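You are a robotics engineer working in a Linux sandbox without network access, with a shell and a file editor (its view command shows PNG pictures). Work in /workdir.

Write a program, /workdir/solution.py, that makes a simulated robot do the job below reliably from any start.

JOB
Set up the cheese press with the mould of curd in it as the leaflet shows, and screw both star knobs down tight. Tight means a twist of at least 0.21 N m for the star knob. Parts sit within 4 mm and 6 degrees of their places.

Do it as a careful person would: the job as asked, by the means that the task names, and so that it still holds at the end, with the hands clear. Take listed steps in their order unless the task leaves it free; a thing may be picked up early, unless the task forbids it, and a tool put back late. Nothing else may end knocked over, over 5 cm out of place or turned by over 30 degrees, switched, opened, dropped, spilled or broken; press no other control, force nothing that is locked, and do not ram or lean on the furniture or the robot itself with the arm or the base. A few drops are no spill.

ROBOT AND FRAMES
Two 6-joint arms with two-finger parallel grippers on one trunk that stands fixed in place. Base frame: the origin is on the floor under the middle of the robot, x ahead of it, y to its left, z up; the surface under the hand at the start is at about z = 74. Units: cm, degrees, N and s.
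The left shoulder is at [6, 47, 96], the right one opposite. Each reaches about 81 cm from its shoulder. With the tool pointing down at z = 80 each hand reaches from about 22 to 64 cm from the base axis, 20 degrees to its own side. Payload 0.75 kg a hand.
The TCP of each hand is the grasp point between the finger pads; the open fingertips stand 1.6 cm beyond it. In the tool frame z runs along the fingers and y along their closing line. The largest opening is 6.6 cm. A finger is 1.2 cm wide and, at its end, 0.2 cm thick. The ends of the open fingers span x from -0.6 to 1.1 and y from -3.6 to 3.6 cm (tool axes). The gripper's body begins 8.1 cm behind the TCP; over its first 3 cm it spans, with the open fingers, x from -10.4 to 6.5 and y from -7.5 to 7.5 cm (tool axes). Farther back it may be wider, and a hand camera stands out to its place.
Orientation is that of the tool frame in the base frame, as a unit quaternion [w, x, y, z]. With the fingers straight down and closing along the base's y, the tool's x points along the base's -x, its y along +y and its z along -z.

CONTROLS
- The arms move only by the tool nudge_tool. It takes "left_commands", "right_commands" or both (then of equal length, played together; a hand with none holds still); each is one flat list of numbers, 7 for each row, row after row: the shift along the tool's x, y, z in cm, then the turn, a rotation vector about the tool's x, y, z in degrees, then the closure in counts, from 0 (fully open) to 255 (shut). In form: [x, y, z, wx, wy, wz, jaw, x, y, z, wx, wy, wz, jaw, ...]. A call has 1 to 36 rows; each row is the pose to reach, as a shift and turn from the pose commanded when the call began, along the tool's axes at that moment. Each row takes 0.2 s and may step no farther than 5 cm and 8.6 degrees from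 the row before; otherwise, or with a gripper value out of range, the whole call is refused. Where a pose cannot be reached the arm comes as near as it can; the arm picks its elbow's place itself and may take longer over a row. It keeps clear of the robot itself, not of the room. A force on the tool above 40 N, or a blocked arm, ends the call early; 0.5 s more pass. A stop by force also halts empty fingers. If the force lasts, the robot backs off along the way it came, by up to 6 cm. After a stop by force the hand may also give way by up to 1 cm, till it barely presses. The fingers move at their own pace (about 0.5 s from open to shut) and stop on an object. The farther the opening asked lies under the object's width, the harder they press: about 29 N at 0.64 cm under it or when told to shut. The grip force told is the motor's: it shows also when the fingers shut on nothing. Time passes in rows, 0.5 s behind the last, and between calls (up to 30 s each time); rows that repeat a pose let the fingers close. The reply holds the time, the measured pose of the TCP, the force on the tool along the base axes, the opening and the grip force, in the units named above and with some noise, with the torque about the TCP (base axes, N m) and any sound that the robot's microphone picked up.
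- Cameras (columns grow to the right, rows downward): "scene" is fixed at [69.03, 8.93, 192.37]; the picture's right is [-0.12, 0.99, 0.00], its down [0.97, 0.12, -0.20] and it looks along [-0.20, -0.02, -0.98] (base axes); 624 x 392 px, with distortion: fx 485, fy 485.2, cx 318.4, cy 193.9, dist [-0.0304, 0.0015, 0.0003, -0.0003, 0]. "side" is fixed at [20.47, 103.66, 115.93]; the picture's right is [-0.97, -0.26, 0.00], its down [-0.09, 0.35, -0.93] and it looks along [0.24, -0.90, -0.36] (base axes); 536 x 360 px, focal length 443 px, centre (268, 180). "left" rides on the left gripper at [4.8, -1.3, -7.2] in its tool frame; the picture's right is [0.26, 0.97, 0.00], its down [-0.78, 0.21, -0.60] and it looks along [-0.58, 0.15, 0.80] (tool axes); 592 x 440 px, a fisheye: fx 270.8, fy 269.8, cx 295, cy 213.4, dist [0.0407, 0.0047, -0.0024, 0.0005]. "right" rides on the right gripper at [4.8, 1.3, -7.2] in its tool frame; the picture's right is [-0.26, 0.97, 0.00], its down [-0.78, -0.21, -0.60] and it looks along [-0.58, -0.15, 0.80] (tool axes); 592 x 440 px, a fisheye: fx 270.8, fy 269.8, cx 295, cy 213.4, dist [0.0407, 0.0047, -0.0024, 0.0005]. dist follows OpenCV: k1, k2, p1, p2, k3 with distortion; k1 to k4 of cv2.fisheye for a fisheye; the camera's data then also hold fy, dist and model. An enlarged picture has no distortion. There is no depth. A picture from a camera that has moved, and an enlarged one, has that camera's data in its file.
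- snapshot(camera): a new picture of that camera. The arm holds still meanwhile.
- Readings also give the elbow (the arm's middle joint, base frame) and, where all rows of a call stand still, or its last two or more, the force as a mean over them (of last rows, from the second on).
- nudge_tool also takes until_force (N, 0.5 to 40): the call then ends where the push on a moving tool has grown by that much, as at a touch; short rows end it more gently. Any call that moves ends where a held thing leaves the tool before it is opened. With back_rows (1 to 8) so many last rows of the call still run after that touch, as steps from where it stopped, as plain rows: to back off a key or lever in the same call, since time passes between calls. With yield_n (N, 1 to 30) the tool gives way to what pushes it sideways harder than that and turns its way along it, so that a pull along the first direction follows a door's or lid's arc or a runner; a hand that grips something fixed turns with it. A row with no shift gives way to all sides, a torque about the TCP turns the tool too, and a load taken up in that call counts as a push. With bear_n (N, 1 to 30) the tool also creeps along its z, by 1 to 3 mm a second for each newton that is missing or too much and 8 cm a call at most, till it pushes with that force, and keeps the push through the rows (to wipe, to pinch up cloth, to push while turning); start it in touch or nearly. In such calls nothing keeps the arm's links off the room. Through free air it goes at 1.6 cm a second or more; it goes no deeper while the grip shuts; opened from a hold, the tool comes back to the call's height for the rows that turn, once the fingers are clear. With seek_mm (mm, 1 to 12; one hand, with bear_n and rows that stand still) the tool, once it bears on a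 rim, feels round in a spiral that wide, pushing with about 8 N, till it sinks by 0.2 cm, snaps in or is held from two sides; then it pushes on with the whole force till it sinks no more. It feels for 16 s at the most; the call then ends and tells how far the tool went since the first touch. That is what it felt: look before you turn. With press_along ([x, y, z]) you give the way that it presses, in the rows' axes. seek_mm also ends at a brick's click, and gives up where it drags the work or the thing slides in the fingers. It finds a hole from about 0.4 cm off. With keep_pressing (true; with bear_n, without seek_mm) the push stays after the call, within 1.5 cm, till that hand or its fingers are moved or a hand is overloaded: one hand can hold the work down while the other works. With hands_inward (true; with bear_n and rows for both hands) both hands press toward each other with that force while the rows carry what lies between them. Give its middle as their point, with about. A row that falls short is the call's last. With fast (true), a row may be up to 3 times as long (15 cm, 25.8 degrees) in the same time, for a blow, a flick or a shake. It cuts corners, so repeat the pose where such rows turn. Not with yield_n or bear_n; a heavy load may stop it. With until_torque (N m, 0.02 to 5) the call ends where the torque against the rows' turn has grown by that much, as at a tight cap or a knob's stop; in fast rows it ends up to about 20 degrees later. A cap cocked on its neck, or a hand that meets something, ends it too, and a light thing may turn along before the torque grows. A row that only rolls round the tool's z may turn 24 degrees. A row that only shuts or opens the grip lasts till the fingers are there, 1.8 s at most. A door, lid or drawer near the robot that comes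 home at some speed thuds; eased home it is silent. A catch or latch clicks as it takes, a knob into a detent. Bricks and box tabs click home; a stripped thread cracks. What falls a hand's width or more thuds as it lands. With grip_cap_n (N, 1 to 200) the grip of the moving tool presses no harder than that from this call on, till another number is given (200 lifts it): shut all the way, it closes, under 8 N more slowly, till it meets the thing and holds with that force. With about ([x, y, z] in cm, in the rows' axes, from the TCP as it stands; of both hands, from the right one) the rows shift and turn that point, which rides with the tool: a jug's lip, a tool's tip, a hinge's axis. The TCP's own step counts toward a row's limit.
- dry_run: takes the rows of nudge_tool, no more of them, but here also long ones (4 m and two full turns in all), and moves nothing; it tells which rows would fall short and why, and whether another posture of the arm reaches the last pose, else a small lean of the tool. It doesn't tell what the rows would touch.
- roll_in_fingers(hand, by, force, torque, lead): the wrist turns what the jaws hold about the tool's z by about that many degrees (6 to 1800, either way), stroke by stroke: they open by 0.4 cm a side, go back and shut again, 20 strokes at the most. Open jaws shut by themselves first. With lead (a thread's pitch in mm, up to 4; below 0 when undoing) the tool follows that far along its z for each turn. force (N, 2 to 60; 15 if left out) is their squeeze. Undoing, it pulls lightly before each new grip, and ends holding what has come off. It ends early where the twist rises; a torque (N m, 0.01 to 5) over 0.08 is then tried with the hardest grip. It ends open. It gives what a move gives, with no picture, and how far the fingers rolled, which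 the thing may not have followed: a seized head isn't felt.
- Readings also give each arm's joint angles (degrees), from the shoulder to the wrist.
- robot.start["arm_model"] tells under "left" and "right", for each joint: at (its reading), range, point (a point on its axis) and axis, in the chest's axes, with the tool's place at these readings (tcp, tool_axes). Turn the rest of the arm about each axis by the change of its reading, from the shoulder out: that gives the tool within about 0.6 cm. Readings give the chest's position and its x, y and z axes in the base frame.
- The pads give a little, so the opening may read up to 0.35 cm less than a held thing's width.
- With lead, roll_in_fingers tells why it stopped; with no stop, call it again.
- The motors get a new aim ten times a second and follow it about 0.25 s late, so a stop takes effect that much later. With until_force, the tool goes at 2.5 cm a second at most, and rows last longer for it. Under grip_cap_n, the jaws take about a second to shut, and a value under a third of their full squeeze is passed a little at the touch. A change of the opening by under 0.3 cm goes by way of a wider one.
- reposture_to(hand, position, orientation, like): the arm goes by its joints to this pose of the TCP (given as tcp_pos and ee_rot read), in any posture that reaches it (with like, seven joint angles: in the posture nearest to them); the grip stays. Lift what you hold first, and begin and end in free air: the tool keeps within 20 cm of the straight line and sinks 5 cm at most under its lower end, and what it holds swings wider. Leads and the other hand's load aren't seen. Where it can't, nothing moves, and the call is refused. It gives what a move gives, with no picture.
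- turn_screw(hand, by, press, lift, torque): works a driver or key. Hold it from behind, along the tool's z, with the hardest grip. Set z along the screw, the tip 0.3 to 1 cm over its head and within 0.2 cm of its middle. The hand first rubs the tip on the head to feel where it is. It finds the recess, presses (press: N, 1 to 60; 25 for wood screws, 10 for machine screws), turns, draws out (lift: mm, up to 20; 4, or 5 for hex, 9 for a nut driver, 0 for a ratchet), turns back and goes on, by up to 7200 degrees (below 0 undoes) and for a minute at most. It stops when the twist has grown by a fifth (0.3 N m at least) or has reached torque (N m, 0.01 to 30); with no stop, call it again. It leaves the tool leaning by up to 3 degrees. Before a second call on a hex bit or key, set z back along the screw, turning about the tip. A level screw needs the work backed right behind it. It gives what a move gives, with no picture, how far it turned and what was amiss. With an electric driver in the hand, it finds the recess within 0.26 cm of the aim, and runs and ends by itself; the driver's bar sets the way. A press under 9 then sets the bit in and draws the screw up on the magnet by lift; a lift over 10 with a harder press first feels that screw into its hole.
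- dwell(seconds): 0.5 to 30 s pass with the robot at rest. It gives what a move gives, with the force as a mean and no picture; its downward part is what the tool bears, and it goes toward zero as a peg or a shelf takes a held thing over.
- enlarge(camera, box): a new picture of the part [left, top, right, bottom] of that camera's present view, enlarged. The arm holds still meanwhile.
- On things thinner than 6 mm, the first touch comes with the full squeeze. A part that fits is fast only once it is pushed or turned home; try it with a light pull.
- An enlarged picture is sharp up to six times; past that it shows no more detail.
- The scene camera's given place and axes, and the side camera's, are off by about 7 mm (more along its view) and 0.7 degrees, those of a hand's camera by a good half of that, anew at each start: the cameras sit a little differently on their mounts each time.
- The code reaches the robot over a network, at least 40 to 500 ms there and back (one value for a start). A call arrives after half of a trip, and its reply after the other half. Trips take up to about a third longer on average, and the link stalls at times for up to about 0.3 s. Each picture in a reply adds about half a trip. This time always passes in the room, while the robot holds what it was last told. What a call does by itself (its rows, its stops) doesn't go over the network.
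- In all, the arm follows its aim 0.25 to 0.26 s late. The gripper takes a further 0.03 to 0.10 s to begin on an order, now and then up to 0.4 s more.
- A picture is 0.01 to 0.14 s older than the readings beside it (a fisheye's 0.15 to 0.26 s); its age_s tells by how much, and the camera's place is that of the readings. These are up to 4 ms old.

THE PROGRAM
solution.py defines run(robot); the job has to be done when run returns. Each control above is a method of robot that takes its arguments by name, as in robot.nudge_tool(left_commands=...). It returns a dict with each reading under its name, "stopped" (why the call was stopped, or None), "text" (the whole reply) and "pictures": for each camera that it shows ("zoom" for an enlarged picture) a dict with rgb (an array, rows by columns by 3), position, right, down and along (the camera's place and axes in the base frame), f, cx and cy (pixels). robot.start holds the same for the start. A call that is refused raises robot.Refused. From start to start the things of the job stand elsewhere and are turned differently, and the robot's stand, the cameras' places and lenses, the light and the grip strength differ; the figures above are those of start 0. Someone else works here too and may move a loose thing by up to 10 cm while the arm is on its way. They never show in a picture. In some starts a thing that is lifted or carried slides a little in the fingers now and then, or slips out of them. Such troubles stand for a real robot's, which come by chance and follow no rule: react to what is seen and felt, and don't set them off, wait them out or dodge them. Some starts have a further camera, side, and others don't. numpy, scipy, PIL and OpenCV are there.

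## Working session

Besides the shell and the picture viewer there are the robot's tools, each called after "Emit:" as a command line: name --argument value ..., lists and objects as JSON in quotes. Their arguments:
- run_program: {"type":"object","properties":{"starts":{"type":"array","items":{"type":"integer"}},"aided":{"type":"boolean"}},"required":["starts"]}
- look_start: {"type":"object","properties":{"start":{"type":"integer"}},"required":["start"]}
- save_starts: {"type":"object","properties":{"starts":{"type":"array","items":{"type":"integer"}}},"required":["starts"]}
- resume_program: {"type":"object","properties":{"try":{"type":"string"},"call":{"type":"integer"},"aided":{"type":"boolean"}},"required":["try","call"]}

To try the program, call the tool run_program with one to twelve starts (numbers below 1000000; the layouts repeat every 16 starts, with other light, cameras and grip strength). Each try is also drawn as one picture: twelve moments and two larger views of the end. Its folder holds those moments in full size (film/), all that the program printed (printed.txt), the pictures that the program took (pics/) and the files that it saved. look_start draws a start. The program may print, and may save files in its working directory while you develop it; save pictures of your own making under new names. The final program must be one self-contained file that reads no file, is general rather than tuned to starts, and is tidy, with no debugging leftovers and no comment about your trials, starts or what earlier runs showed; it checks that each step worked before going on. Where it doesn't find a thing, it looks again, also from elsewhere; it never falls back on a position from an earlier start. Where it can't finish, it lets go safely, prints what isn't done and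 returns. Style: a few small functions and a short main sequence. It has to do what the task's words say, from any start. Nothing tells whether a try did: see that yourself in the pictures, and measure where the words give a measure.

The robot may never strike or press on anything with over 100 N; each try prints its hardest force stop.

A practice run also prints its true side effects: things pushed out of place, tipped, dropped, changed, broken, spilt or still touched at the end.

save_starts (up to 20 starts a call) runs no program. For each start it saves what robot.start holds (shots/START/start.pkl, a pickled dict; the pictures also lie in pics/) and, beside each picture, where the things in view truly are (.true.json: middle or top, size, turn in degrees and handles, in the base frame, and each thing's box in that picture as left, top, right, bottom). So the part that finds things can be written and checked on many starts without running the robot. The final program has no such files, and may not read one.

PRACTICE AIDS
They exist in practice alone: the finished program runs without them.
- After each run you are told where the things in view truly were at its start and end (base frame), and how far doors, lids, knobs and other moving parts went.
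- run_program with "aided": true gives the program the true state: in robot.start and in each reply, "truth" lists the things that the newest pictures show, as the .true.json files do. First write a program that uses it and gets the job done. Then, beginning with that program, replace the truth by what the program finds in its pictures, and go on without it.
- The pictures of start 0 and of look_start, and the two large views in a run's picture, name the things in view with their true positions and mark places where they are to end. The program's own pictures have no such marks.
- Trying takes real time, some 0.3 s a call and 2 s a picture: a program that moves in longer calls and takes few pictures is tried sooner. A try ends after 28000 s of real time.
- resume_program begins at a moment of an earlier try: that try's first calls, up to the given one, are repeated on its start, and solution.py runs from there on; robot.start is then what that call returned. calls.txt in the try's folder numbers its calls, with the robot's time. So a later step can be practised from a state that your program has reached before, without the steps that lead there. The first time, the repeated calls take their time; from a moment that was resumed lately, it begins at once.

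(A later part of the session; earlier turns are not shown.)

```bash
cd /workdir && cat src/g_arm.py src/h_room.py
```

```text
# ---------------------------------------------------------------- the arms

UPPER_ARM, ELBOW_OFFSET, FOREARM = 30.0, 6.0, 30.0
LOWEST = np.array([-170, -100, 24, -168, 16, -170])
HIGHEST = np.array([170, 70, 160, 168, 122, 170])
OPEN = 6.6
DOWN = turn("y", 180)


def tool(place, yaw, lean=0):
    """A pose of the tool that points down and leans its tip out along yaw."""
    return pose(place) @ turn("z", yaw) @ turn("y", -np.asarray(lean)) @ DOWN


def slack(joints):
    """How far the joints stay from their limits, and the wrist from lying straight."""
    return np.minimum(joints - LOWEST, HIGHEST - joints).min(-1)


class Linkage:
    """The kinematics of one arm as drawn."""

    def __init__(self, shoulder):
        self.shoulder = np.asarray(shoulder)
        self.mirror = np.array([1, 0, 0, 1, 0, 1]) * (-np.sign(shoulder[1]) - 1) + 1

    def frames(self, joints):
        """The poses of the elbow, whose x runs along the forearm, and of the tool."""
        q = np.moveaxis(joints * self.mirror, -1, 0)
        elbow = (pose(self.shoulder) @ turn("z", q[0]) @ turn("y", q[1])
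                 @ shift(ELBOW_OFFSET, 0, UPPER_ARM) @ turn("y", q[2] - 90))
        wrist = elbow @ shift(FOREARM) @ turn("x", q[3]) @ turn("y", q[4]) @ turn("x", q[5])
        return elbow, wrist @ turn("y", 90) @ shift(z=HAND)

    def forward(self, joints):
        return self.frames(joints)[1]

    def inverse(self, T):
        x, y, z = np.moveaxis(T[..., :3, 3] - HAND * T[..., :3, 2] - self.shoulder, -1, 0)
        reach, upper = np.sqrt(x * x + y * y + z * z), np.hypot(UPPER_ARM, ELBOW_OFFSET)
        angle = lambda y, x: np.degrees(np.arctan2(y, x))
        corner = lambda a, b: np.degrees(np.arccos(np.clip((a * a + reach ** 2 - b * b) / (2 * a * reach), -1, 1)))
        yaw, rise = angle(y, x), angle(z, np.hypot(x, y))
        lift = 90 - rise - corner(upper, FOREARM) - angle(ELBOW_OFFSET, UPPER_ARM)
        pitch = corner(FOREARM, upper) - rise
        H = turn("y", -pitch) @ turn("z", -yaw) @ T @ turn("y", -90)
        wrist = (angle(H[..., 1, 0], -H[..., 2, 0]), angle(np.hypot(H[..., 1, 0], H[..., 2, 0]), H[..., 0, 0]),
                 angle(H[..., 0, 1], H[..., 0, 2]))
        return np.stack([yaw, lift, pitch + 90 - lift, *wrist], -1) * self.mirror

    def lead(self, joints, way):
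        """How far the commands must run ahead of joints that move this way, for friction and weight."""
        elbow, T = self.frames(joints + np.r_[np.zeros((1, 6)), np.eye(6)])
        height = (elbow @ [8.6, 0, 0, 1.22] + T @ [-1.3, 0, -6.8, 0.65])[:, 2]
        load = 5.6 * (height[0] - height[1:])
        friction = np.array([0.16, 0.0, 0.2, 0.22, 0.22, 0.2]) + abs(load) * [0, 0.185, 0.12, 0.1, 0.1, 0]
        return way * friction - load * [0, 0.22, 0.09, 0.2, 0.2, 0]


class Calibration:
    """Learns from located pictures where the tool truly is for given joint readings."""
    SPREAD = np.r_[[1.5] * 3, [0.7, 0.7, 1.0], [3.0] * 6, [0.1] * 3, [0.3] * 3]

    def __init__(self, linkage):
        self.linkage, self.errors = linkage, np.zeros(18)
        self.joints, self.poses, self.noise = np.zeros((0, 6)), np.zeros((0, 4, 4)), np.zeros((0, 6))
        self.weights = np.zeros((0, 6))

    def rigid(self, joints, errors):
        return self.stand(errors) @ self.linkage.forward(joints + errors[6:12]) @ motion(errors[12:])

    @staticmethod
    def stand(errors):
        return shift(45, 0, TABLE) @ motion(errors[:6]) @ shift(-45, 0, -TABLE)

    def likeness(self, joints):
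        return np.exp(-0.5 * ((joints[..., None, :] - self.joints) ** 2).sum(-1) / 30 ** 2)

    def add(self, joints, T, noise):
        self.joints, self.poses, self.noise = [np.r_[old[-59:], [new]] for old, new in
                                               zip((self.joints, self.poses, self.noise), (joints, T, noise))]
        misses = lambda errors: between(self.rigid(self.joints, errors), self.poses)
        local = np.array([0.1] * 3 + [0.2] * 3)
        costs = lambda errors: np.r_[(misses(errors) / np.hypot(self.noise, local)).ravel(), errors / self.SPREAD]
        self.errors = least_squares(costs, self.errors, loss="soft_l1", max_nfev=6).x
        age = 1 - 0.5 ** np.arange(len(self.joints))[::-1, None]
        noise = (self.noise / local) ** 2 + 0.6 * age
        self.weights = np.stack([np.linalg.solve(self.likeness(self.joints) + np.diag(n), m)
                                 for n, m in zip(noise.T, misses(self.errors).T)], 1)

    def forward(self, joints):
        return self.rigid(joints, self.errors) @ motion(self.likeness(joints) @ self.weights)

    def frames(self, joints):
        return self.stand(self.errors) @ self.linkage.frames(joints + self.errors[6:12])[0], self.forward(joints)

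    def rough_inverse(self, T):
        return self.linkage.inverse(inv(self.stand(self.errors)) @ T @ inv(motion(self.errors[12:]))) - self.errors[6:12]

    def inverse(self, T):
        return self.rough_inverse(T @ motion(-self.likeness(self.rough_inverse(T)) @ self.weights))


def spaced(poses, pace):
    """Picks rows out of a dense way of poses, setting out and ending gently."""
    steps = between(poses[:-1], poses[1:])
    way = np.r_[0, np.cumsum(np.maximum(norm(steps[:, :3], axis=1) / 4.2, norm(steps[:, 3:], axis=1) / 7.5))]
    count = int(way[-1] / pace + 0.8) + 1
    speeds = np.minimum(1, 0.55 + 0.45 * np.minimum(np.arange(count), np.arange(count)[::-1]))
    return np.interp(np.cumsum(speeds) / speeds.sum() * way[-1], way + 1e-9 * np.arange(len(way)), np.arange(len(way)))


class Load:
    """A held thing: its pose in the tool as it was taken and as last seen, the seat it came from and the one it is over."""

    def __init__(self, thing, grip, thick, origin):
        self.thing, self.taken, self.grip, self.thick = thing, grip, grip, thick
        self.origin = self.over = origin


class Arm:
    """One arm, moved in true poses."""

    def __init__(self, robot, side):
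        self.robot, self.side = robot, side
        self.linkage = Linkage(np.add(robot.start["arm_model"][side]["point"][1], robot.start["chest position"]))
        self.calibration = Calibration(self.linkage)
        self.read(robot.start)
        self.command, self.jaw = None, 0.0
        self.mount = inv(self.reading) @ View(robot.start["pictures"][side]).pose
        self.trim, self.load = np.zeros((2, 6)), None

    def read(self, reply):
        w, x, y, z = reply[self.side + "_ee_rot"]
        self.reading = pose(reply[self.side + "_tcp_pos"], Rotation.from_quat([x, y, z, w]).as_matrix())
        self.joints = np.delete(reply[self.side + "_joint angles"], 2)
        self.width, self.twist = reply[self.side + "_width"], reply[self.side + "_moment"][2]
        self.reply = reply

    @property
    def pose(self):
        return self.calibration.forward(self.joints)

    @property
    def at_shoulder_height(self):
        return abs(self.pose[2, 3] - self.linkage.shoulder[2] - 2) < 4.5

    @property
    def holding(self):
        return bool(self.load) and 0.5 * self.load.thick - 0.03 < self.width < self.load.thick + 0.6

    def send(self, commands, **options):
        """Plays commanded poses as rows; tells whether they ran to their end."""
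        for first in range(0, len(commands), 36):
            rows = between(self.command, commands[first:first + 36])
            rows = np.c_[rows, np.full(len(rows), self.jaw)].ravel().tolist()
            self.read(self.robot.nudge_tool(**{self.side + "_commands": rows}, **options))
            self.command = commands[first:first + 36][-1]
            if self.reply["stopped"]:
                self.anchor()
                return False
        return True

    def rest(self):
        self.send(np.array([self.command] * 2))

    def open_to(self, width):
        self.jaw = float(np.clip(255 * (1 - width / OPEN), 0, 255))
        self.rest()

    def dip(self, depth):
        """Sinks by the shoulder alone, straight down at the shoulder's height, while friction holds the other joints."""
        way, start = np.array([0, np.sign(depth), 0, 0, 0, 0]), self.linkage.inverse(self.command)
        angle = np.degrees(depth / norm(self.pose[:2, 3] - self.linkage.shoulder[:2]))
        goal = np.where(way, self.joints + angle + self.linkage.lead(self.joints, way) + self.trim[int(depth < 0)], start)
        goal[1] = (max if depth > 0 else min)(goal[1], start[1] + angle / 2)
        self.send(self.linkage.forward(np.r_[np.linspace(start, goal, int(abs(depth)) + 4)[1:], [goal]]))

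    def anchor(self):
        """Makes the commanded pose known: it is the one that keeps the arm where it is."""
        T = self.linkage.forward(self.joints + self.linkage.lead(self.joints, 0))
        x, y, z, w = Rotation.from_matrix(T[:3, :3]).as_quat().tolist()
        self.read(self.robot.reposture_to(hand=self.side, position=T[:3, 3].tolist(), orientation=[w, x, y, z],
                                          like=np.insert(self.joints, 2, 0).tolist()))
        self.command = T

    def follow(self, path, pace=1.0, free=True, rest=1, **options):
        """Moves along a dense path of joint angles, with commands that make up for friction."""
        path = np.r_[[self.joints], path]
        index = spaced(self.linkage.forward(path), pace)
        path = np.stack([np.interp(np.r_[0, index], np.arange(len(path)), column) for column in path.T], 1)
        lead, commands = self.linkage.inverse(self.command) - self.joints, []
        for k in range(1, len(path)):
            change = path[min(k + 1, len(path) - 1)] - path[k - 1] if len(path) > 4 else path[-1] - path[0]
            moving, way = abs(change) > 0.07, np.sign(change)
            trim = np.where(way > 0, *self.trim)
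            lead = np.where(moving, self.linkage.lead(path[k], way) + trim, lead)
            commands.append(path[k] + lead)
        commands = fill_in(self.command, self.linkage.forward(np.array(commands + commands[-1:] * rest)))
        if not self.send(commands, **options):
            return False
        if free:
            miss = np.clip(path[-1] - self.joints, -0.6, 0.6) * moving
            self.trim = np.clip(self.trim + 0.3 * miss * [way > 0, way < 0], -1, 1)
        return True

    def line(self, goal, start=None):
        """The joint angles along the straight way to a pose."""
        start = self.pose if start is None else start
        step = between(start, goal)
        count = int(max(norm(step[:3]), norm(step[3:]) / 2)) + 2
        return self.calibration.inverse(start @ motion(np.linspace(0, 1, count)[1:, None] * step))

    def move(self, goal, pace=1.0, **options):
        path = self.line(goal)
        if slack(path).min() < -6:
            raise Trouble("a pose is out of reach")
        return self.follow(path, pace, **options)

    def miss(self, goal, point=np.eye(4)):
        """The shift and turn, along the base axes, that a point of the tool lacks to the goal."""
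        here, there = self.pose @ point, goal @ point
        return as_step(pose(there[:3, 3] - here[:3, 3], there[:3, :3] @ here[:3, :3].T))

    def settle(self, goal, point=np.eye(4), level=0.07, height=0.25):
        """Takes out what friction has left of the way to a pose; asks for less when that takes long."""
        for ease in np.maximum(np.arange(-1, 11) / 3, 1):
            miss, pivot = self.miss(goal, point), pose((self.command @ point)[:3, 3])
            if norm(miss[3:]) > 2.5 * ease or abs(miss[2]) > height * ease and not self.at_shoulder_height:
                self.move(goal, 0.5, free=False)
            elif abs(miss[2]) > height * ease:
                self.dip(-miss[2])
            elif norm(miss[:2]) > level * ease or abs(miss[5]) > 6 * level * ease:
                self.send(np.array([pivot @ motion(miss * [0.9, 0.9, 0, 0, 0, 0.9]) @ inv(pivot) @ self.command] * 2))
            else:
                return


def fill_in(start, poses):
    """Adds poses wherever a step is too long for one row."""
    result = []
    for before, after in zip([start, *poses], poses):
        step = between(before, after)
        count = int(max(norm(step[:3]) / 4.9, norm(step[3:]) / 8.4)) + 1
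        result += [before @ motion(step * (k + 1) / count) for k in range(count)]
    return np.array(result)


# ---------------------------------------------------------------- the room

WANTED = ["leaflet", "peg board", "draining grid", "follower", "whey pan", "cross bar", "mould", "pressing block",
          "star knob", "star knob", "washer", "washer", "spring", "spring"]
LOOKOUTS = [(36, 40, 108, 30, -10), (40, 15, 108, -80, 0), (62, 25, 106, -15, 25)]


def refit(thing, views, others, narrow, wide, frame=None, possible=lambda place: True):
    """Fits a thing near its pose, or farther off if it fits clearly better there; also tells whether it is near."""
    fit = lambda spin, spread: Fit([(thing.shape, thing.pose @ turn("z", spin))], spread,
                                   thing.pose if frame is None else frame, views, others)
    near, far = fit(0, narrow), [fit(spin, wide) for spin in ((0, -20, 20) if thing.kind.period == 60 else (0,))]
    best = max([near] + [one for one in far if one.match > near.match + 0.08 and possible(one.pose)], key=lambda one: one.match)
    return best, best is near


class Room:
    """The arms, the things around them, and the looks that keep their poses known."""

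    def __init__(self, robot):
        self.robot, self.things, self.stand = robot, [], Thing(KINDS["stand"], shift(z=TABLE))
        self.arms = [Arm(robot, side) for side in ("left", "right")]
        self.scene = View(robot.start["pictures"]["scene"])
        self.base = self.map = None
        for arm in self.arms:
            self.fit_mount(arm)

    def explore(self):
        """Draws the arms aside, maps the table, finds the things on it and learns the errors of the arms."""
        for arm in self.arms:
            arm.anchor()
            arm.dip(min(-1, arm.pose[2, 3] - 107))
            self.park(arm)
        views = self.tiles()
        self.level_scene(self.find_base(views), views)
        self.map = TableMap(views)
        self.search(views)
        self.stand.pose = Calibration.stand(np.mean([arm.calibration.errors for arm in self.arms], 0)) @ shift(z=TABLE)
        return True

    def named(self, name):
        return [thing for thing in self.things if thing.name == name]

    def loose(self):
        return [thing for thing in self.things if len(thing.kind.holds) and not thing.seated]

    def missing(self):
        return list((Counter(WANTED) - Counter(thing.name for thing in self.things)).elements())

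    def obstacles(self, arm=None):
        held = arm and arm.load and arm.load.thing
        return [thing for thing in self.things if thing is not held] + [self.stand]

    def zoom(self, camera, view, points):
        return View(self.robot.enlarge(camera=camera, box=view.frame(points))["pictures"]["zoom"], like=view)

    def tiles(self):
        """Enlarged pictures of the scene camera that cover the work top."""
        xs, ys = np.linspace(18, 84, 3), np.linspace(-64, 66, 4)
        return [self.zoom("scene", self.scene, np.array([[x, y, TABLE] for x in xs[i:i + 2] for y in ys[j:j + 2]]))
                for i in range(2) for j in range(3)]

    def find_base(self, views):
        """The base as the scene camera's views show it, or else as a hand camera does."""
        base = likeliest([Survey(views)], KINDS["base"], [], LIKELY)
        for arm in self.arms:
            if not base:
                self.map = TableMap(views)
                base = likeliest(self.look_around(arm), KINDS["base"], [], LIKELY)
                arm.calibration = Calibration(arm.linkage)
        if not base:
            raise Trouble("the base of the press was not found")
        return base

    def level_scene(self, base, views):
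        """Corrects the scene camera's pose so that the base stands upright on the table."""
        close = self.zoom("scene", self.scene, carry(base.pose, BASE.points))
        fit = Fit([(BASE, base.pose)], [0.3, 0.3, 1, 0.8, 0.8, 0.5], base.pose, [close] + views)
        base.pose = shift(*fit.pose[:2, 3], TABLE) @ turn("z", heading(fit.pose))
        for view in views + [self.scene]:
            view.pose = base.pose @ inv(fit.pose) @ view.pose
        self.base, self.things = base, [base]

    def follow_press(self, arm):
        """Looks past an arm with the scene camera whether the press has been moved, and where to; tells whether it has."""
        base, (elbow, hand) = self.base, arm.calibration.frames(arm.joints)
        others = self.hiding(arm, [base]) + [(palm_shape(round(arm.width, 1), arm.side), hand, 1), (FOREARM_SHAPE, elbow, 1)]
        spreads = level_spread(base.kind, 0.03, 0.1), level_spread(base.kind, 0.6, 2)
        fit, unmoved = refit(base, [self.zoom("scene", self.scene, carry(base.pose, BASE.points))], others, *spreads)
        if fit.match < 0.45:
            views = self.tiles()
            found = likeliest([Survey(views)], base.kind, [], LIKELY)
            other = found and refit(found, views, others, *spreads)[0]
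            if other and other.match > fit.match + 0.15:
                fit, unmoved = other, False
        change = fit.pose @ inv(base.pose)
        note("PRESS", fit.match, fit.count, unmoved, between(base.pose, fit.pose))
        if unmoved or fit.match < 0.45 or norm(between(base.pose, fit.pose) * [1, 1, 0, 0, 0, 0.2]) < 0.25:
            return False
        for thing in self.things:
            thing.pose = change @ thing.pose if thing.seated or thing.entry else thing.pose
        return True

    def recognise(self, surveys, least):
        for name in self.missing():
            self.things += filter(None, [likeliest(surveys, KINDS[name], self.things, least)])

    def search(self, views):
        """Finds the missing things in views of the scene camera, and with the hand cameras where these leave doubt."""
        surveys = [Survey(views)]
        self.recognise(surveys, SURE)
        for arm in self.arms:
            if self.missing() or not len(arm.calibration.joints):
                surveys += self.look_around(arm)
        self.recognise(surveys, LIKELY)

    def survey(self):
        """Finds anew all things that are not in the press."""
        for arm in self.arms:
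            self.park(arm)
        self.follow_press(self.arms[0])
        self.things = [thing for thing in self.things if thing.seated or thing.entry]
        self.search(self.tiles())

    def look_around(self, arm):
        """Surveys the table from a few postures high over it, which also teach the errors of the arm."""
        k, surveys = np.sign(arm.linkage.shoulder[1]), []
        for x, y, z, yaw, lean in LOOKOUTS:
            self.travel(arm, tool((x, k * y, z), k * yaw, lean))
            surveys.append(Survey([self.look(arm)]))
        self.park(arm)
        return surveys

    def fit_mount(self, arm):
        """Finds from its picture of the fingers where a hand camera truly sits."""
        view = View(self.robot.start["pictures"][arm.side])
        fit = Fit([(finger_shape(arm.width), arm.reading)], [0.3, 0.3, 0.3, 0, 0, 0], arm.reading, [view])
        arm.mount = inv(fit.pose) @ view.pose

    def travel(self, arm, goal):
        for other in self.arms:
            if other is not arm:
                self.park(other)
        self.go(arm, arm.calibration.inverse(goal))

    def go(self, arm, joints):
        if abs(joints - arm.joints).max() > 3:
            path = route(arm, joints, round(arm.width + 0.1, 1), self.obstacles(arm), arm.load)
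            if not arm.follow(path, 0.7 if arm.load else 0.9):
                raise Trouble("the arm was stopped on its way")

    def park(self, arm):
        k = np.sign(arm.linkage.shoulder[1])
        self.go(arm, arm.linkage.inverse(tool((30, k * 70, 108), k * 44)))

    def hiding(self, arm, things):
        """What, near a hand, may hide these things from a camera."""
        if arm.load and arm.load.thing not in things:
            arm.load.thing.pose = arm.pose @ arm.load.grip
        near = lambda thing: min(norm(thing.pose[:2, 3] - T[:2, 3]) for T in (arm.pose, things[0].pose)) < 25 + thing.kind.radius
        others = screens([thing for thing in self.things if thing not in things and near(thing)], 0.1)
        return others + [(finger_shape(round(arm.width, 1)), arm.pose, 0.1)]

    def look(self, arm, at_press=False):
        """Takes a picture with the hand camera and learns from it where the hand truly is."""
        arm.rest()
        view = View(self.robot.snapshot(camera=arm.side)["pictures"][arm.side])
        view.pose = arm.pose @ arm.mount
        known = len(arm.calibration.joints) > 2
        covariance = self.map.locate(view, rough=False) if known else None
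        if covariance is None:
            covariance = self.map.locate(view, rough=True)
        if at_press:
            covariance = self.fit_press(arm, view, np.diag([0.3] * 3 + [0.6] * 3) ** 2 if covariance is None else covariance)
        if covariance is not None:
            noise = np.sqrt(np.diag(covariance).reshape(2, 3).mean(1)).repeat(3) + ([0.01] * 3 + [0.03] * 3)
            arm.calibration.add(arm.joints, view.pose @ inv(arm.mount), noise)
        view.pose = arm.pose @ arm.mount
        return view

    def fit_press(self, arm, view, covariance):
        """Refines the pose of a view by what it shows of the base; gives its new covariance."""
        spread = 2 * covariance + np.diag([0.05] * 3 + [0.03] * 3) ** 2
        fit = Fit([(BASE, self.base.pose)], spread, pose(view.pose[:3, 3]), [view], self.hiding(arm, [self.base]))
        view.pose = inv(fit.change) @ view.pose
        return fit.covariance

    def close_up(self, arm, view, thing):
        """An enlarged part of the view if the thing is small, else the view."""
        points = carry(thing.pose, thing.shape.points)
        if thing.kind.radius > 3 or not view.shows(view.project(points)).all():
            return view
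        return self.zoom(arm.side, view, np.r_[points + 0.4, points - 0.4])

    def measure(self, arm, view, thing, *spreads, **options):
        """Corrects the pose of a thing by a view of the hand camera; tells whether it was nearly right."""
        fit, near = refit(thing, [self.close_up(arm, view, thing)], self.hiding(arm, [thing]), *spreads, **options)
        if fit.match < 0.42:
            raise Trouble(f"the {thing.name} is not seen where it should be")
        thing.pose = fit.pose
        return near

    def watch(self, arm, at_press):
        """Checks that the load is still held, and measures how it lies in the fingers."""
        load, view = arm.load, self.look(arm, at_press)
        if not arm.holding:
            raise Trouble(f"the {load.thing.name} is not in the fingers")
        load.thing.pose, pads = arm.pose @ load.taken, upright(arm.pose @ shift(PAD_X, 0, TIP / 2) @ DOWN)
        pinched = lambda place: clearance(finger_shape(round(arm.width, 1)), arm.pose[None], load.thing.shape, place, 1) < 0.15
        firm = self.measure(arm, view, load.thing, [0.12, 0.08, 0.2, 1, 2, 1], [0.4, 0.1, 0.5, 2, 7, 2], frame=pads, possible=pinched)
        load.grip = inv(arm.pose) @ load.thing.pose
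        load.taken = load.taken if firm else load.grip
```

```bash
cd /workdir && cat src/i_plan.py src/j_skills.py
```

```text
# ---------------------------------------------------------------- planning

LEANS = np.arange(-70, 71, 5)
PAD_X, TIP = 0.35, 1.6
HOVER = 6.0
SWINGS = (32, 62, 92)
DETOUR = 25
EXITS = [(0, 4), (0, 9), (4, 6), (0, 15), (5, 12), (10, 8), (0, 22), (8, 18), (16, 12), (10, 27), (20, 20), (20, 30)]


def opening(thick):
    """How wide the fingers stand before they take something so thick."""
    return round(min(thick + 1.6, OPEN), 1)


def tip_height(tools):
    """How high over the table the lower corner of the fingertips is."""
    return (tools @ [PAD_X, 0, TIP, 1])[..., 2] - 0.5 * abs(tools[..., 2, 0]) - TABLE


def leeway(arm, joints, width, things, load=None):
    """For each posture, the gaps around the fingers, the palm, the forearm and the load."""
    elbows, tools = arm.calibration.frames(joints)
    bodies = [(finger_shape(width), tools), (palm_shape(width, arm.side), tools), (FOREARM_SHAPE, elbows)]
    others = [(thing.shape, thing.pose) for thing in things]
    middles, sizes = np.array([carry(T, other.middle) for other, T in others]), [norm(other.half) for other, _ in others]
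    gaps = []
    for shape, poses in bodies + ([(load.thing.shape, tools @ load.grip)] if load else []):
        near = norm(carry(poses, shape.middle[None]) - middles, axis=-1).min(0) - sizes < norm(shape.half) + 3
        around = [clearance(shape, poses, *other, 3.0) for other in itertools.compress(others, near)]
        gaps.append(np.min(around + [np.minimum(carry(poses, shape.probes)[..., 2].min(1) - TABLE, 3)], 0))
    return np.array(gaps).T


def dense(a, b):
    return np.linspace(a, b, int(abs(b - a).max() / 1.5) + 2)[1:]


def exits(arm, joints):
    """Paths that lead up and away from a posture; the first one stays there."""
    T, limit = arm.calibration.forward(joints), min(0, slack(joints)) - 0.1
    inward = unit((arm.linkage.shoulder - T[:3, 3]) * [1, 1, 0])
    backs = [inward] + [-unit(T[:3, 2] * [1, 1, 0])] * int(slant(T) < 170)
    offsets = [back * a + [0, 0, b] for back in backs for a, b in EXITS]
    offsets += [carry(turn("z", angle), 18 * inward) + [0, 0, 5] for angle in (-80, -40, 40, 80)]
    paths = [np.r_[[joints], arm.line(pose(offset) @ T, T)] for offset in sorted(set(map(tuple, offsets)))]
    paths += [np.r_[[joints], dense(joints, joints - [0, angle, 0, 0, 0, 0])] for angle in (12, 25)]
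    return [joints[None]] + [path for path in paths if slack(path).min() > limit]


def route(arm, goal, width, things, load=None):
    """A clear path of joint angles to a posture: straight out, across, and straight in."""
    ends = np.array([arm.joints, goal])
    places, given = arm.calibration.forward(ends)[:, :3, 3], leeway(arm, ends, width, things, load)
    outs, ins = exits(arm, ends[0]), exits(arm, ends[1])

    @lru_cache(maxsize=None)
    def spare(i, j):
        path = outs[i] if j is None else ins[j] if i is None else dense(outs[i][-1], ins[j][-1])
        tools = arm.calibration.forward(path[::-2])
        if load and load.thing.name == "mould" and (tools @ load.grip)[:, 2, 2].min() < 0.9:
            return -np.inf
        growth = 0.03 if None in (i, j) else 0.25
        away = norm(tools[:, None, :3, 3] - places, axis=-1)[..., None]
        need = np.minimum((0.7 * np.minimum(given, 2) - 0.1 + growth * away).min(1), 2.5)
        return (leeway(arm, path[::-2], width, things, load) - need).min()

    length = lambda i, j: norm(np.diff([ends[0], outs[i][-1], ins[j][-1], ends[1]], axis=0) * [2, 2, 1.5, 0.5, 1, 0.3], axis=1).sum()
    ways = sorted(itertools.product(range(len(outs)), range(len(ins))), key=lambda way: length(*way))
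    for allowed in (0, -0.4, -0.8):
        for i, j in ways:
            if spare(i, None) > allowed and spare(None, j) > allowed and spare(i, j) > allowed:
                return np.r_[outs[i], dense(outs[i][-1], ins[j][-1]), ins[j][::-1]]
    raise Trouble("no clear way was found")


@lru_cache(maxsize=None)
def grips(kind):
    """The poses of the tool in which it may hold such a thing, with the thickness and the effort of each."""
    x, y, z, spin, thick, beyond, effort = kind.holds.repeat(len(LEANS), 0).T
    lean = np.tile(LEANS, len(kind.holds))
    corner = 0.45 * np.clip(lean / 20, -1, 1) * (beyond == 0)
    return shift(x, y, z) @ tool((0, 0, 0), spin, lean) @ shift(-PAD_X - corner, 0, beyond - TIP), thick, effort + abs(lean) / 2


class Seat:
    """A place for a thing, on the table or on a carrier; `entry` above it the thing meets its guides."""

    def __init__(self, place, entry=0.0, carrier=None):
        self.place, self.entry, self.carrier = place, entry, carrier
        self.rise = max(entry + 2.5, HOVER + TABLE - self.pose[2, 3])

    @property
    def pose(self):
        return self.carrier.pose @ self.place if self.carrier else self.place

    def turned(self, spin):
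        return Seat(self.place @ turn("z", spin), self.entry, self.carrier)


class Visits:
    """How well an arm can take or leave a thing at a seat: a cost for each spin there and each grip."""

    def __init__(self, things, arm, thing, seat, spins=(0,), swing=0):
        self.arm, self.thing, self.seat, self.spins, self.swing = arm, thing, seat, spins, swing
        self.others = [other for other in things if other is not thing]
        self.places = seat.pose @ turn("z", spins)
        stations = [shift(z=height) @ self.places for height in np.linspace(0, seat.rise, 3)]
        stations += [self.places @ turn("z", k * angle) for k in SIDES for angle in range(swing, 9, -30)]
        poses = grips(thing.kind)[0]
        self.joints = np.array([arm.calibration.rough_inverse(T @ poses[:, None]) for T in np.stack(stations, 1)], np.float32)
        spare = slack(self.joints).min(-1)
        smooth = abs(self.joints - self.joints[:, :, :1]).max((-1, -2)) < 45 + 1.5 * swing
        self.tips = tip_height(seat.pose @ poses)
        stretch = 1.5 * np.maximum(55 - np.delete(self.joints[..., 2], 2, -1).min(-1), 0) * (seat.pose[2, 3] > TABLE + 15)
        self.costs = np.where((spare > 0) & smooth & (self.tips > 0.08), np.maximum(12 - spare, 0) ** 2 / 6 + stretch, np.inf)
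        self.checked = np.isinf(self.costs)

    def check(self, spin, grip):
        """Adds the cost of tight clearances to an entry and its equals; tells whether that was news."""
        if self.checked[spin, grip]:
            return False
        joints, kind = self.joints[spin, grip], self.thing.kind
        gaps = leeway(self.arm, joints, opening(grips(kind)[1][grip]), self.others + [Thing(kind, self.places[spin])]).min(0)
        equal = abs(self.joints[:, :, 0] - joints[0]).max(-1) < 0.01
        self.checked |= equal
        tightness = np.maximum([min(0.5, self.tips[grip]), 1.3, 2.5] - gaps, 0) @ [40, 30, 15]
        self.costs[equal] += tightness if all(gaps > [0.05, 0.35, 1]) else np.inf
        return True


class Plan:
    """The best grip and spin for a visit to a seat, coming from a start; the cost is infinite beyond a limit."""

    def __init__(self, end, start=None, limit=np.inf, patience=600):
        self.arm, self.thing, self.swing, self.cost = end.arm, end.thing, end.swing, np.inf
        self.origin = start and start.seat
        poses, thick, effort = grips(end.thing.kind)
        if start:
            effort = effort + 0.02 * norm(end.joints[:, :, 0] - start.joints[:, :, 0], axis=-1)
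        for _ in range(patience):
            costs = effort + end.costs + (start.costs if start else 0)
            spin, grip = np.unravel_index(costs.argmin(), costs.shape)
            if not costs[spin, grip] < limit:
                return
            if not (start and start.check(0, grip)) and not end.check(spin, grip):
                self.cost, self.seat = costs[spin, grip], end.seat.turned(end.spins[spin])
                self.grip, self.thick = poses[grip], thick[grip]
                return


def cheapest(*visits, **bounds):
    """The best of the plans for these ends, or for these ends and starts."""
    return min((Plan(*pair, **bounds) for pair in zip(*visits)), key=lambda plan: plan.cost)


def free_spots(room, thing):
    """Seats on the table that are clear of all other things, those before the robot first."""
    x, y, spin = np.mgrid[27:68:4, -44:45:4, :thing.kind.period or 1:30].reshape(3, -1)
    places = (shift(x, y, TABLE) @ turn("z", spin))[np.argsort(np.hypot(x - 33, y), kind="stable")]
    for other in room.obstacles():
        if other is not thing:
            places = np.concatenate([part[clearance(thing.shape, part, other.shape, other.pose, 3.0) > 2.5]
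                                     for part in np.array_split(places, 20)])
    return [Seat(place) for place in shift(z=0.4 * (thing.name == "washer")) @ places]


def visits(room, thing, seat, *turns, more=()):
    """The visits of both arms to a seat, among all obstacles and maybe more."""
    return [Visits([*room.obstacles(), *more], arm, thing, seat, *turns) for arm in room.arms]


def takings(room, thing, more=()):
    return visits(room, thing, Seat(thing.pose, thing.entry), more=more)


def leavings(room, thing, spot):
    return visits(room, thing, spot, range(0, 360, thing.kind.period or 30))


def plan_carry(room, thing, seat):
    """The best way to bring a thing to its seat, or first to a spot on the table if that is worth the detour."""
    spins, swing = (0, 180) if thing.kind.period == 180 else SPINS, SWINGS[0] * (thing.name == "star knob")
    starts, ends = takings(room, thing), visits(room, thing, seat, spins, swing)
    best, taking, leaving = cheapest(ends, starts), cheapest(starts).cost, cheapest(ends).cost
    limit = best.cost - DETOUR
    for spot in free_spots(room, thing) if limit > taking + leaving else []:
        onward = cheapest(ends, visits(room, thing, spot), limit=limit - taking, patience=10).cost
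        if onward < np.inf:
            first = cheapest(leavings(room, thing, spot), starts, limit=limit - onward, patience=10)
            if first.cost < np.inf:
                best, limit = first, first.cost + onward - 6
        if limit < taking + leaving + 4:
            break
    return best


def plan_aside(room, thing):
    """A way to set a thing aside, far from its place and from the press; None if there is none."""
    starts = takings(room, thing)
    limit = cheapest(starts).cost + DETOUR
    for spot in free_spots(room, thing) if limit < np.inf else []:
        if norm(spot.pose[:2, 3] - thing.pose[:2, 3]) > 12 and norm(spot.pose[:2, 3] - room.base.pose[:2, 3]) > 20:
            plan = cheapest(leavings(room, thing, spot), starts, limit=limit, patience=10)
            if plan.cost < limit:
                return plan
    return None


def plan_move(room, name, seat, later):
    """The next move toward filling a seat.

    First it sets aside what the part would put out of reach; then it carries the part, leaving its
    twin for a later seat; failing that, it sets aside the part's neighbours.
    """
    cost = lambda thing, *more: cheapest(takings(room, thing, more)).cost
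    gap = lambda thing, other: norm(thing.pose[:2, 3] - other.pose[:2, 3])
    side, placed = np.sign(seat.pose[1, 3] - later.pose[1, 3]), Thing(KINDS[name], seat.pose)
    parts = sorted((thing for thing in room.loose() if thing.name == name),
                   key=lambda part: (-part.entry, max(cost(part), 40) - side * part.pose[1, 3] / 10))
    others = [thing for thing in room.loose() if thing not in parts[:1]]
    plans = itertools.chain(
        (plan_aside(room, thing) for thing in others if gap(thing, placed) < 25 and cost(thing, placed) > cost(thing) + 40),
        (plan_carry(room, part, seat) for part in parts),
        (plan_aside(room, thing) for part in parts for thing in sorted(others, key=lambda thing: gap(thing, part))
         if 0 < gap(thing, part) < 12 + thing.kind.radius))
    for plan in plans if parts else []:
        if plan and plan.cost < np.inf:
            return plan
    raise Trouble(f"no way was found to bring the {name} to its place" if parts else f"the {name} was not found")


# ---------------------------------------------------------------- handling

NUDGES = [(0, 0), (-0.14, 0), (0, 0.14), (0, -0.14), (0.14, 0), (-0.17, 0.2), (-0.17, -0.2), (-0.3, 0),
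          (0.15, 0.22), (0.15, -0.22), (0.3, 0), (0, 0)]


def lift(arm, height):
    arm.move(shift(z=height) @ arm.pose, 0.5)


def reach_around(arm, goal):
    """Lowers the open fingers to a pose; where that is at the table, they feel for it."""
    arm.move(shift(z=2.2) @ goal, 0.5)
    arm.settle(shift(z=2.2) @ goal, level=0.15, height=0.5)
    arm.move(goal, 0.3)
    arm.settle(goal, level=0.1)
    if tip_height(goal) < 0.25:
        arm.move(shift(z=-0.5) @ goal, 0.2, free=False)
    if norm(arm.miss(goal)[:3]) > 0.8:
        raise Trouble("the fingers did not get around a part")


def pick(room, plan):
    """Takes a thing from where it stands and measures how it lies in the fingers."""
    arm, thing = plan.arm, plan.thing
    arm.open_to(opening(plan.thick))
    for _ in range(3):
        room.travel(arm, shift(z=plan.origin.rise) @ thing.pose @ plan.grip)
        spreads = level_spread(thing.kind, 0.35, 2), level_spread(thing.kind, 1.0, 6)
        if room.measure(arm, room.look(arm), thing, *spreads):
            break
    reach_around(arm, thing.pose @ plan.grip)
    grip = inv(arm.pose) @ thing.pose
    arm.open_to(0)
    arm.load = Load(thing, shift(y=(inv(plan.grip) - grip)[1, 3]) @ grip, plan.thick, Seat(thing.pose, thing.entry))
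    if not arm.holding:
        raise Trouble(f"the {thing.name} is not in the fingers")
    lift(arm, plan.origin.rise)
    room.watch(arm, False)


def lower(arm, seat):
    """Lowers the load step by step from just over its guides until it rests; tells whether that is at its seat."""
    height = lambda: (arm.pose @ arm.load.grip - seat.pose)[2, 3]
    for step, goal in enumerate([*np.arange(seat.entry - 1.2, 0.3, -1.5), -0.5, -1.1, -1.7]):
        if step == 0 and arm.at_shoulder_height:
            arm.dip(height() - goal)
        else:
            arm.move(shift(z=goal) @ seat.pose @ inv(arm.load.grip), 0.2, free=False)
        if height() > goal + (0.55 if goal > 0 else 0.3) or not arm.holding:
            break
    return height() < 0.55 and arm.holding


def catch_thread(arm, seat):
    """Presses a knob onto its rod, gives it a first turn and pulls at it lightly; tells whether it is fast."""
    grip = arm.load.grip
    if lower(arm, seat):
        start = shift(z=-0.6) @ upright(arm.pose @ grip)
        arm.follow(arm.calibration.inverse(start @ turn("z", np.linspace(0, -2 * SWINGS[0], 31)) @ inv(grip)), 0.6, False)
    height = arm.pose[2, 3]
    arm.dip(-1.5)
    note("PULL", height, arm.pose[2, 3] - height, arm.reply[arm.side + "_contact_force"])
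    if arm.pose[2, 3] > height + 0.3 or not arm.holding:
        return False
    arm.dip(0.1)
    return True


def let_go(arm, seat):
    """Opens the fingers and draws them up from a thing at a seat."""
    thing = arm.load.thing
    arm.open_to(opening(arm.load.thick))
    arm.load, thing.pose, thing.entry = None, seat.pose.copy(), seat.entry
    lift(arm, seat.rise)


def sits(room, arm, thing, seat):
    """Looks whether a thing sits in its seat in the press; if not, its pose is the one that is seen."""
    room.measure(arm, room.look(arm, True), thing, [0.12, 0.12, 0.12, 0.7, 0.7, 1], [0.5, 0.5, 0.8, 4, 4, 3],
                 possible=lambda place: place[2, 3] > seat.pose[2, 3] - 0.25)
    miss = inv(seat.pose) @ thing.pose
    thing.seated = bool(norm(miss[:2, 3]) < 0.5 and miss[2, 3] < 0.6 and slant(miss) < 6)
    if thing.seated:
        thing.pose = seat.turned(heading(miss)).pose
    return thing.seated


def inspect(room, thing, seat):
    """Looks again, from up to three sides, whether a thing sits in its seat; forgets it if it is not seen there."""
    for _ in range(3):
        ways = takings(room, thing)
        for way in ways:
            way.costs += RANDOM.uniform(0, 30, way.costs.shape)
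        plan = cheapest(ways)
        with suppress(Trouble):
            if plan.cost < np.inf:
                plan.arm.open_to(opening(plan.thick))
                room.travel(plan.arm, shift(z=plan.seat.rise) @ thing.pose @ plan.grip)
                return sits(room, plan.arm, thing, seat)
    room.things.remove(thing)
    raise Trouble(f"the {thing.name} is not seen in the press")


def put(room, arm, seat):
    """Sets the held thing into a seat, trying a little beside it where it sticks."""
    load, at_press = arm.load, bool(seat.carrier)
    thing, aim = load.thing, lambda height: shift(z=height) @ seat.pose @ inv(load.grip)
    enter = catch_thread if at_press and thing.name == "star knob" else lower
    room.travel(arm, aim(seat.rise))
    if at_press and room.follow_press(arm):
        raise Trouble("the press was moved")
    room.watch(arm, at_press)
    load.over = seat
    outward = np.degrees(np.arctan2(*(seat.pose[:2, 3] - arm.linkage.shoulder[:2])[::-1]))
    for nudge in NUDGES:
        arm.move(aim(seat.entry + 0.9), 0.4)
        room.watch(arm, at_press)
        offset = carry(turn("z", outward), np.r_[nudge, 0] - [0.04, 0, 0])
        arm.settle(pose(offset) @ aim(seat.entry + 0.9), load.grip, 0.06 if at_press else 0.2, 0.5)
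        if enter(arm, seat):
            break
    else:
        raise Trouble(f"the {thing.name} does not go down to its place")
    let_go(arm, seat.turned(heading(inv(seat.pose) @ arm.pose @ load.grip)))
    if not at_press:
        thing.pose[2, 3] = rest_height(thing.kind, thing.pose[:3, 3], room.things)
    elif enter is catch_thread:
        thing.seated = True
    else:
        sits(room, arm, thing, seat)


def put_back(room, arm):
    """Sets the held thing down where it came from or on a free spot, else on what lies under it."""
    load = arm.load
    aim = lambda seat, height: shift(z=height) @ seat.pose @ inv(load.grip)

    def within_reach(seat):
        joints = arm.calibration.inverse(aim(seat, [0.3, seat.rise]))
        return slack(joints).min() > -3 and leeway(arm, joints, opening(load.thick), room.obstacles(arm)).min() > 0

    spots = [spot.turned(spin) for spot in free_spots(room, load.thing) for spin in range(0, 360, 60)]
    for seat in itertools.islice(filter(within_reach, [load.origin] * (load.origin.entry == 0) + spots), 4):
        with suppress(Trouble):
            room.travel(arm, aim(seat, seat.rise))
            break
    else:
        here = arm.pose @ load.grip
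        seat = Seat(shift(z=TABLE - here[2, 3]) @ here, here[2, 3] - TABLE)
    lower(arm, seat)
    let_go(arm, Seat(arm.pose @ load.grip))


def empty_hands(room):
    """Puts back what is still held and opens the fingers."""
    for arm in room.arms:
        if arm.holding:
            put_back(room, arm)
        if arm.load:
            load, arm.load = arm.load, None
            load.thing.pose, load.thing.entry = load.over.pose, load.over.entry
            arm.open_to(opening(load.thick))
        elif arm.jaw == 255:
            arm.open_to(opening(arm.width))
```

```bash
cd /workdir && cat src/k_screw.py src/l_main.py
```

```text
# ---------------------------------------------------------------- screwing

PITCH = 0.125
TIGHT = 0.45
TOUCHING = TABLE + 21.5


def stance(room, knob):
    """The arm and the grip from which a knob is best turned, with strokes as long as they come easily."""
    seat = Seat(pose(knob.pose[:3, 3]), 0.5)
    plans = [Plan(Visits(room.obstacles(), arm, knob, seat, SPINS[:4], swing)) for arm in room.arms for swing in SWINGS]
    plan = min(plans, key=lambda plan: plan.cost - 0.15 * plan.swing)
    if np.isinf(plan.cost):
        raise Trouble("a star knob is out of reach")
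    return plan


def draw_up(arm, knob, angle):
    """Turns a gripped knob on in small steps, by this angle at most; tells whether its twist at rest shows it tight."""
    axis = arm.reading @ inv(arm.pose) @ knob.pose
    for _ in range(int(angle / 2.5)):
        arm.send(np.array([axis @ turn("z", -2.5) @ inv(axis) @ arm.command] * 2))
        note("PROBE", heading(arm.pose @ DOWN), heading(arm.command @ DOWN), arm.twist, arm.width, arm.reply[arm.side + "_contact_force"])
        if arm.twist > TIGHT:
            return True
    return False


def screw(room, knob):
    """Turns a knob by strokes down to its washer, or from there by most of a turn; tells whether it has come tight."""
    plan, angle = stance(room, knob), max(300, 360 * (knob.pose[2, 3] - TOUCHING) / PITCH)
    arm, middle, turned = plan.arm, heading(plan.seat.pose), 0.0
    aim = lambda spin: pose(knob.pose[:3, 3]) @ turn("z", middle + spin) @ plan.grip
    spin = lambda: wrap(heading(arm.pose @ inv(plan.grip)) - middle)
    flats = lambda: plan.swing - (plan.swing + middle - heading(knob.pose)) % 60
    swing = lambda to, *more, **options: arm.follow(arm.calibration.inverse(aim(np.linspace(spin(), to, 31))), *more, **options)
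    arm.open_to(opening(plan.thick))
    room.travel(arm, shift(z=3) @ aim(flats()))
    room.measure(arm, room.look(arm, True), knob, [0.03, 0.03, 0.03, 0, 0, 4], [0.03, 0.03, 0.1, 0, 0, 15])
    reach_around(arm, aim(flats()))
    tight = False
    while turned < angle and not tight:
        if turned:
            swing(flats())
            arm.settle(aim(flats()), inv(plan.grip), level=0.2, height=0.35)
        arm.open_to(0)
        if not swing(-plan.swing, 0.9 if knob.pose[2, 3] > TOUCHING + 0.15 else 0.6, False, until_torque=0.3):
            tight = draw_up(arm, knob, min(spin() + plan.swing, 40))
        step = max(flats() - spin(), 0.1)
        note("STROKE", arm.side, 180 - slant(plan.grip), plan.swing, step, knob.pose[2, 3] - TABLE, arm.width, arm.twist, arm.joints[2], arm.miss(aim(spin()), inv(plan.grip))[:3])
        knob.pose, turned = shift(z=-PITCH * step / 360) @ knob.pose @ turn("z", -step), turned + step
        arm.open_to(opening(plan.thick))
    lift(arm, 3)
    if tight and knob.pose[2, 3] > TOUCHING + 0.3:
        raise Trouble("a star knob jams before it is down")
    return tight


def tighten(room):
    """Screws the knobs down in turn, so that the bar stays level, until both have proved tight twice running."""
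    proofs = 0
    for _ in range(8):
        proofs = proofs + 1 if all([screw(room, knob) for knob in room.named("star knob")]) else 0
        if proofs == 2:
            return True
    raise Trouble("the star knobs do not come tight")


# ---------------------------------------------------------------- the job

# The leaflet's steps: the part, its places along the base, the height of its foot, and how far above that it meets its guides.
RODS = (-ROD_SPAN, ROD_SPAN)
STEPS = [("whey pan", [0], 3.1, 1.3), ("draining grid", [0], 3.5, 2.1), ("mould", [0], 4.3, 3.5),
         ("follower", [0], 9.3, 2.1), ("pressing block", [0], 10.1, 3.3), ("cross bar", [0], 15.75, 7.1),
         ("spring", RODS, 17.75, 4.75), ("washer", RODS, 20.95, 1.55), ("star knob", RODS, 22.05, 0.45)]


def persist(room, step, *arguments):
    """Repeats a step until it has worked; after any trouble it first empties the hands and looks around anew."""
    trouble = None
    for _ in range(10):
        try:
            if trouble and room.base:
                empty_hands(room)
                room.survey()
            trouble = None
            if step(room, *arguments):
                return
        except (Trouble, room.robot.Refused) as error:
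            note("TROUBLE", error)
            trouble = error
    raise trouble or Trouble("a part did not come to sit in its place")


def assemble(room, name, seat, later):
    """Makes the next move toward filling a seat; tells whether a part sits there now."""
    if any(inspect(room, thing, seat) for thing in room.loose() if thing.entry):
        return True
    plan = plan_move(room, name, seat, later)
    pick(room, plan)
    put(room, plan.arm, plan.seat.turned(plan.swing))
    return plan.thing.seated


def unfinished(room):
    parts = Counter({name: len(places) for name, places, _, _ in STEPS}) - Counter(t.name for t in room.things if t.seated)
    return [f"the {name} is not in place" for name in parts.elements()] + ["the star knobs are not screwed tight"]


def run(robot):
    room = Room(robot)
    try:
        persist(room, Room.explore)
        note("STEP", "ready", room)
        for name, places, height, entry in STEPS:
            seats = [Seat(shift(x, 0, height), entry, room.base) for x in places]
            for seat in seats:
                persist(room, assemble, name, seat, seats[-1])
                note("STEP", name, room)
        persist(room, tighten)
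        print("The press is set up and both star knobs are tight.")
    except (Trouble, robot.Refused) as trouble:
        print(f"Stopped, as {trouble}. Not done: {'; '.join(unfinished(room))}.")
    with suppress(Trouble, robot.Refused):
        empty_hands(room)
    for arm in room.arms:
        with suppress(Trouble, robot.Refused):
            room.park(arm)
```

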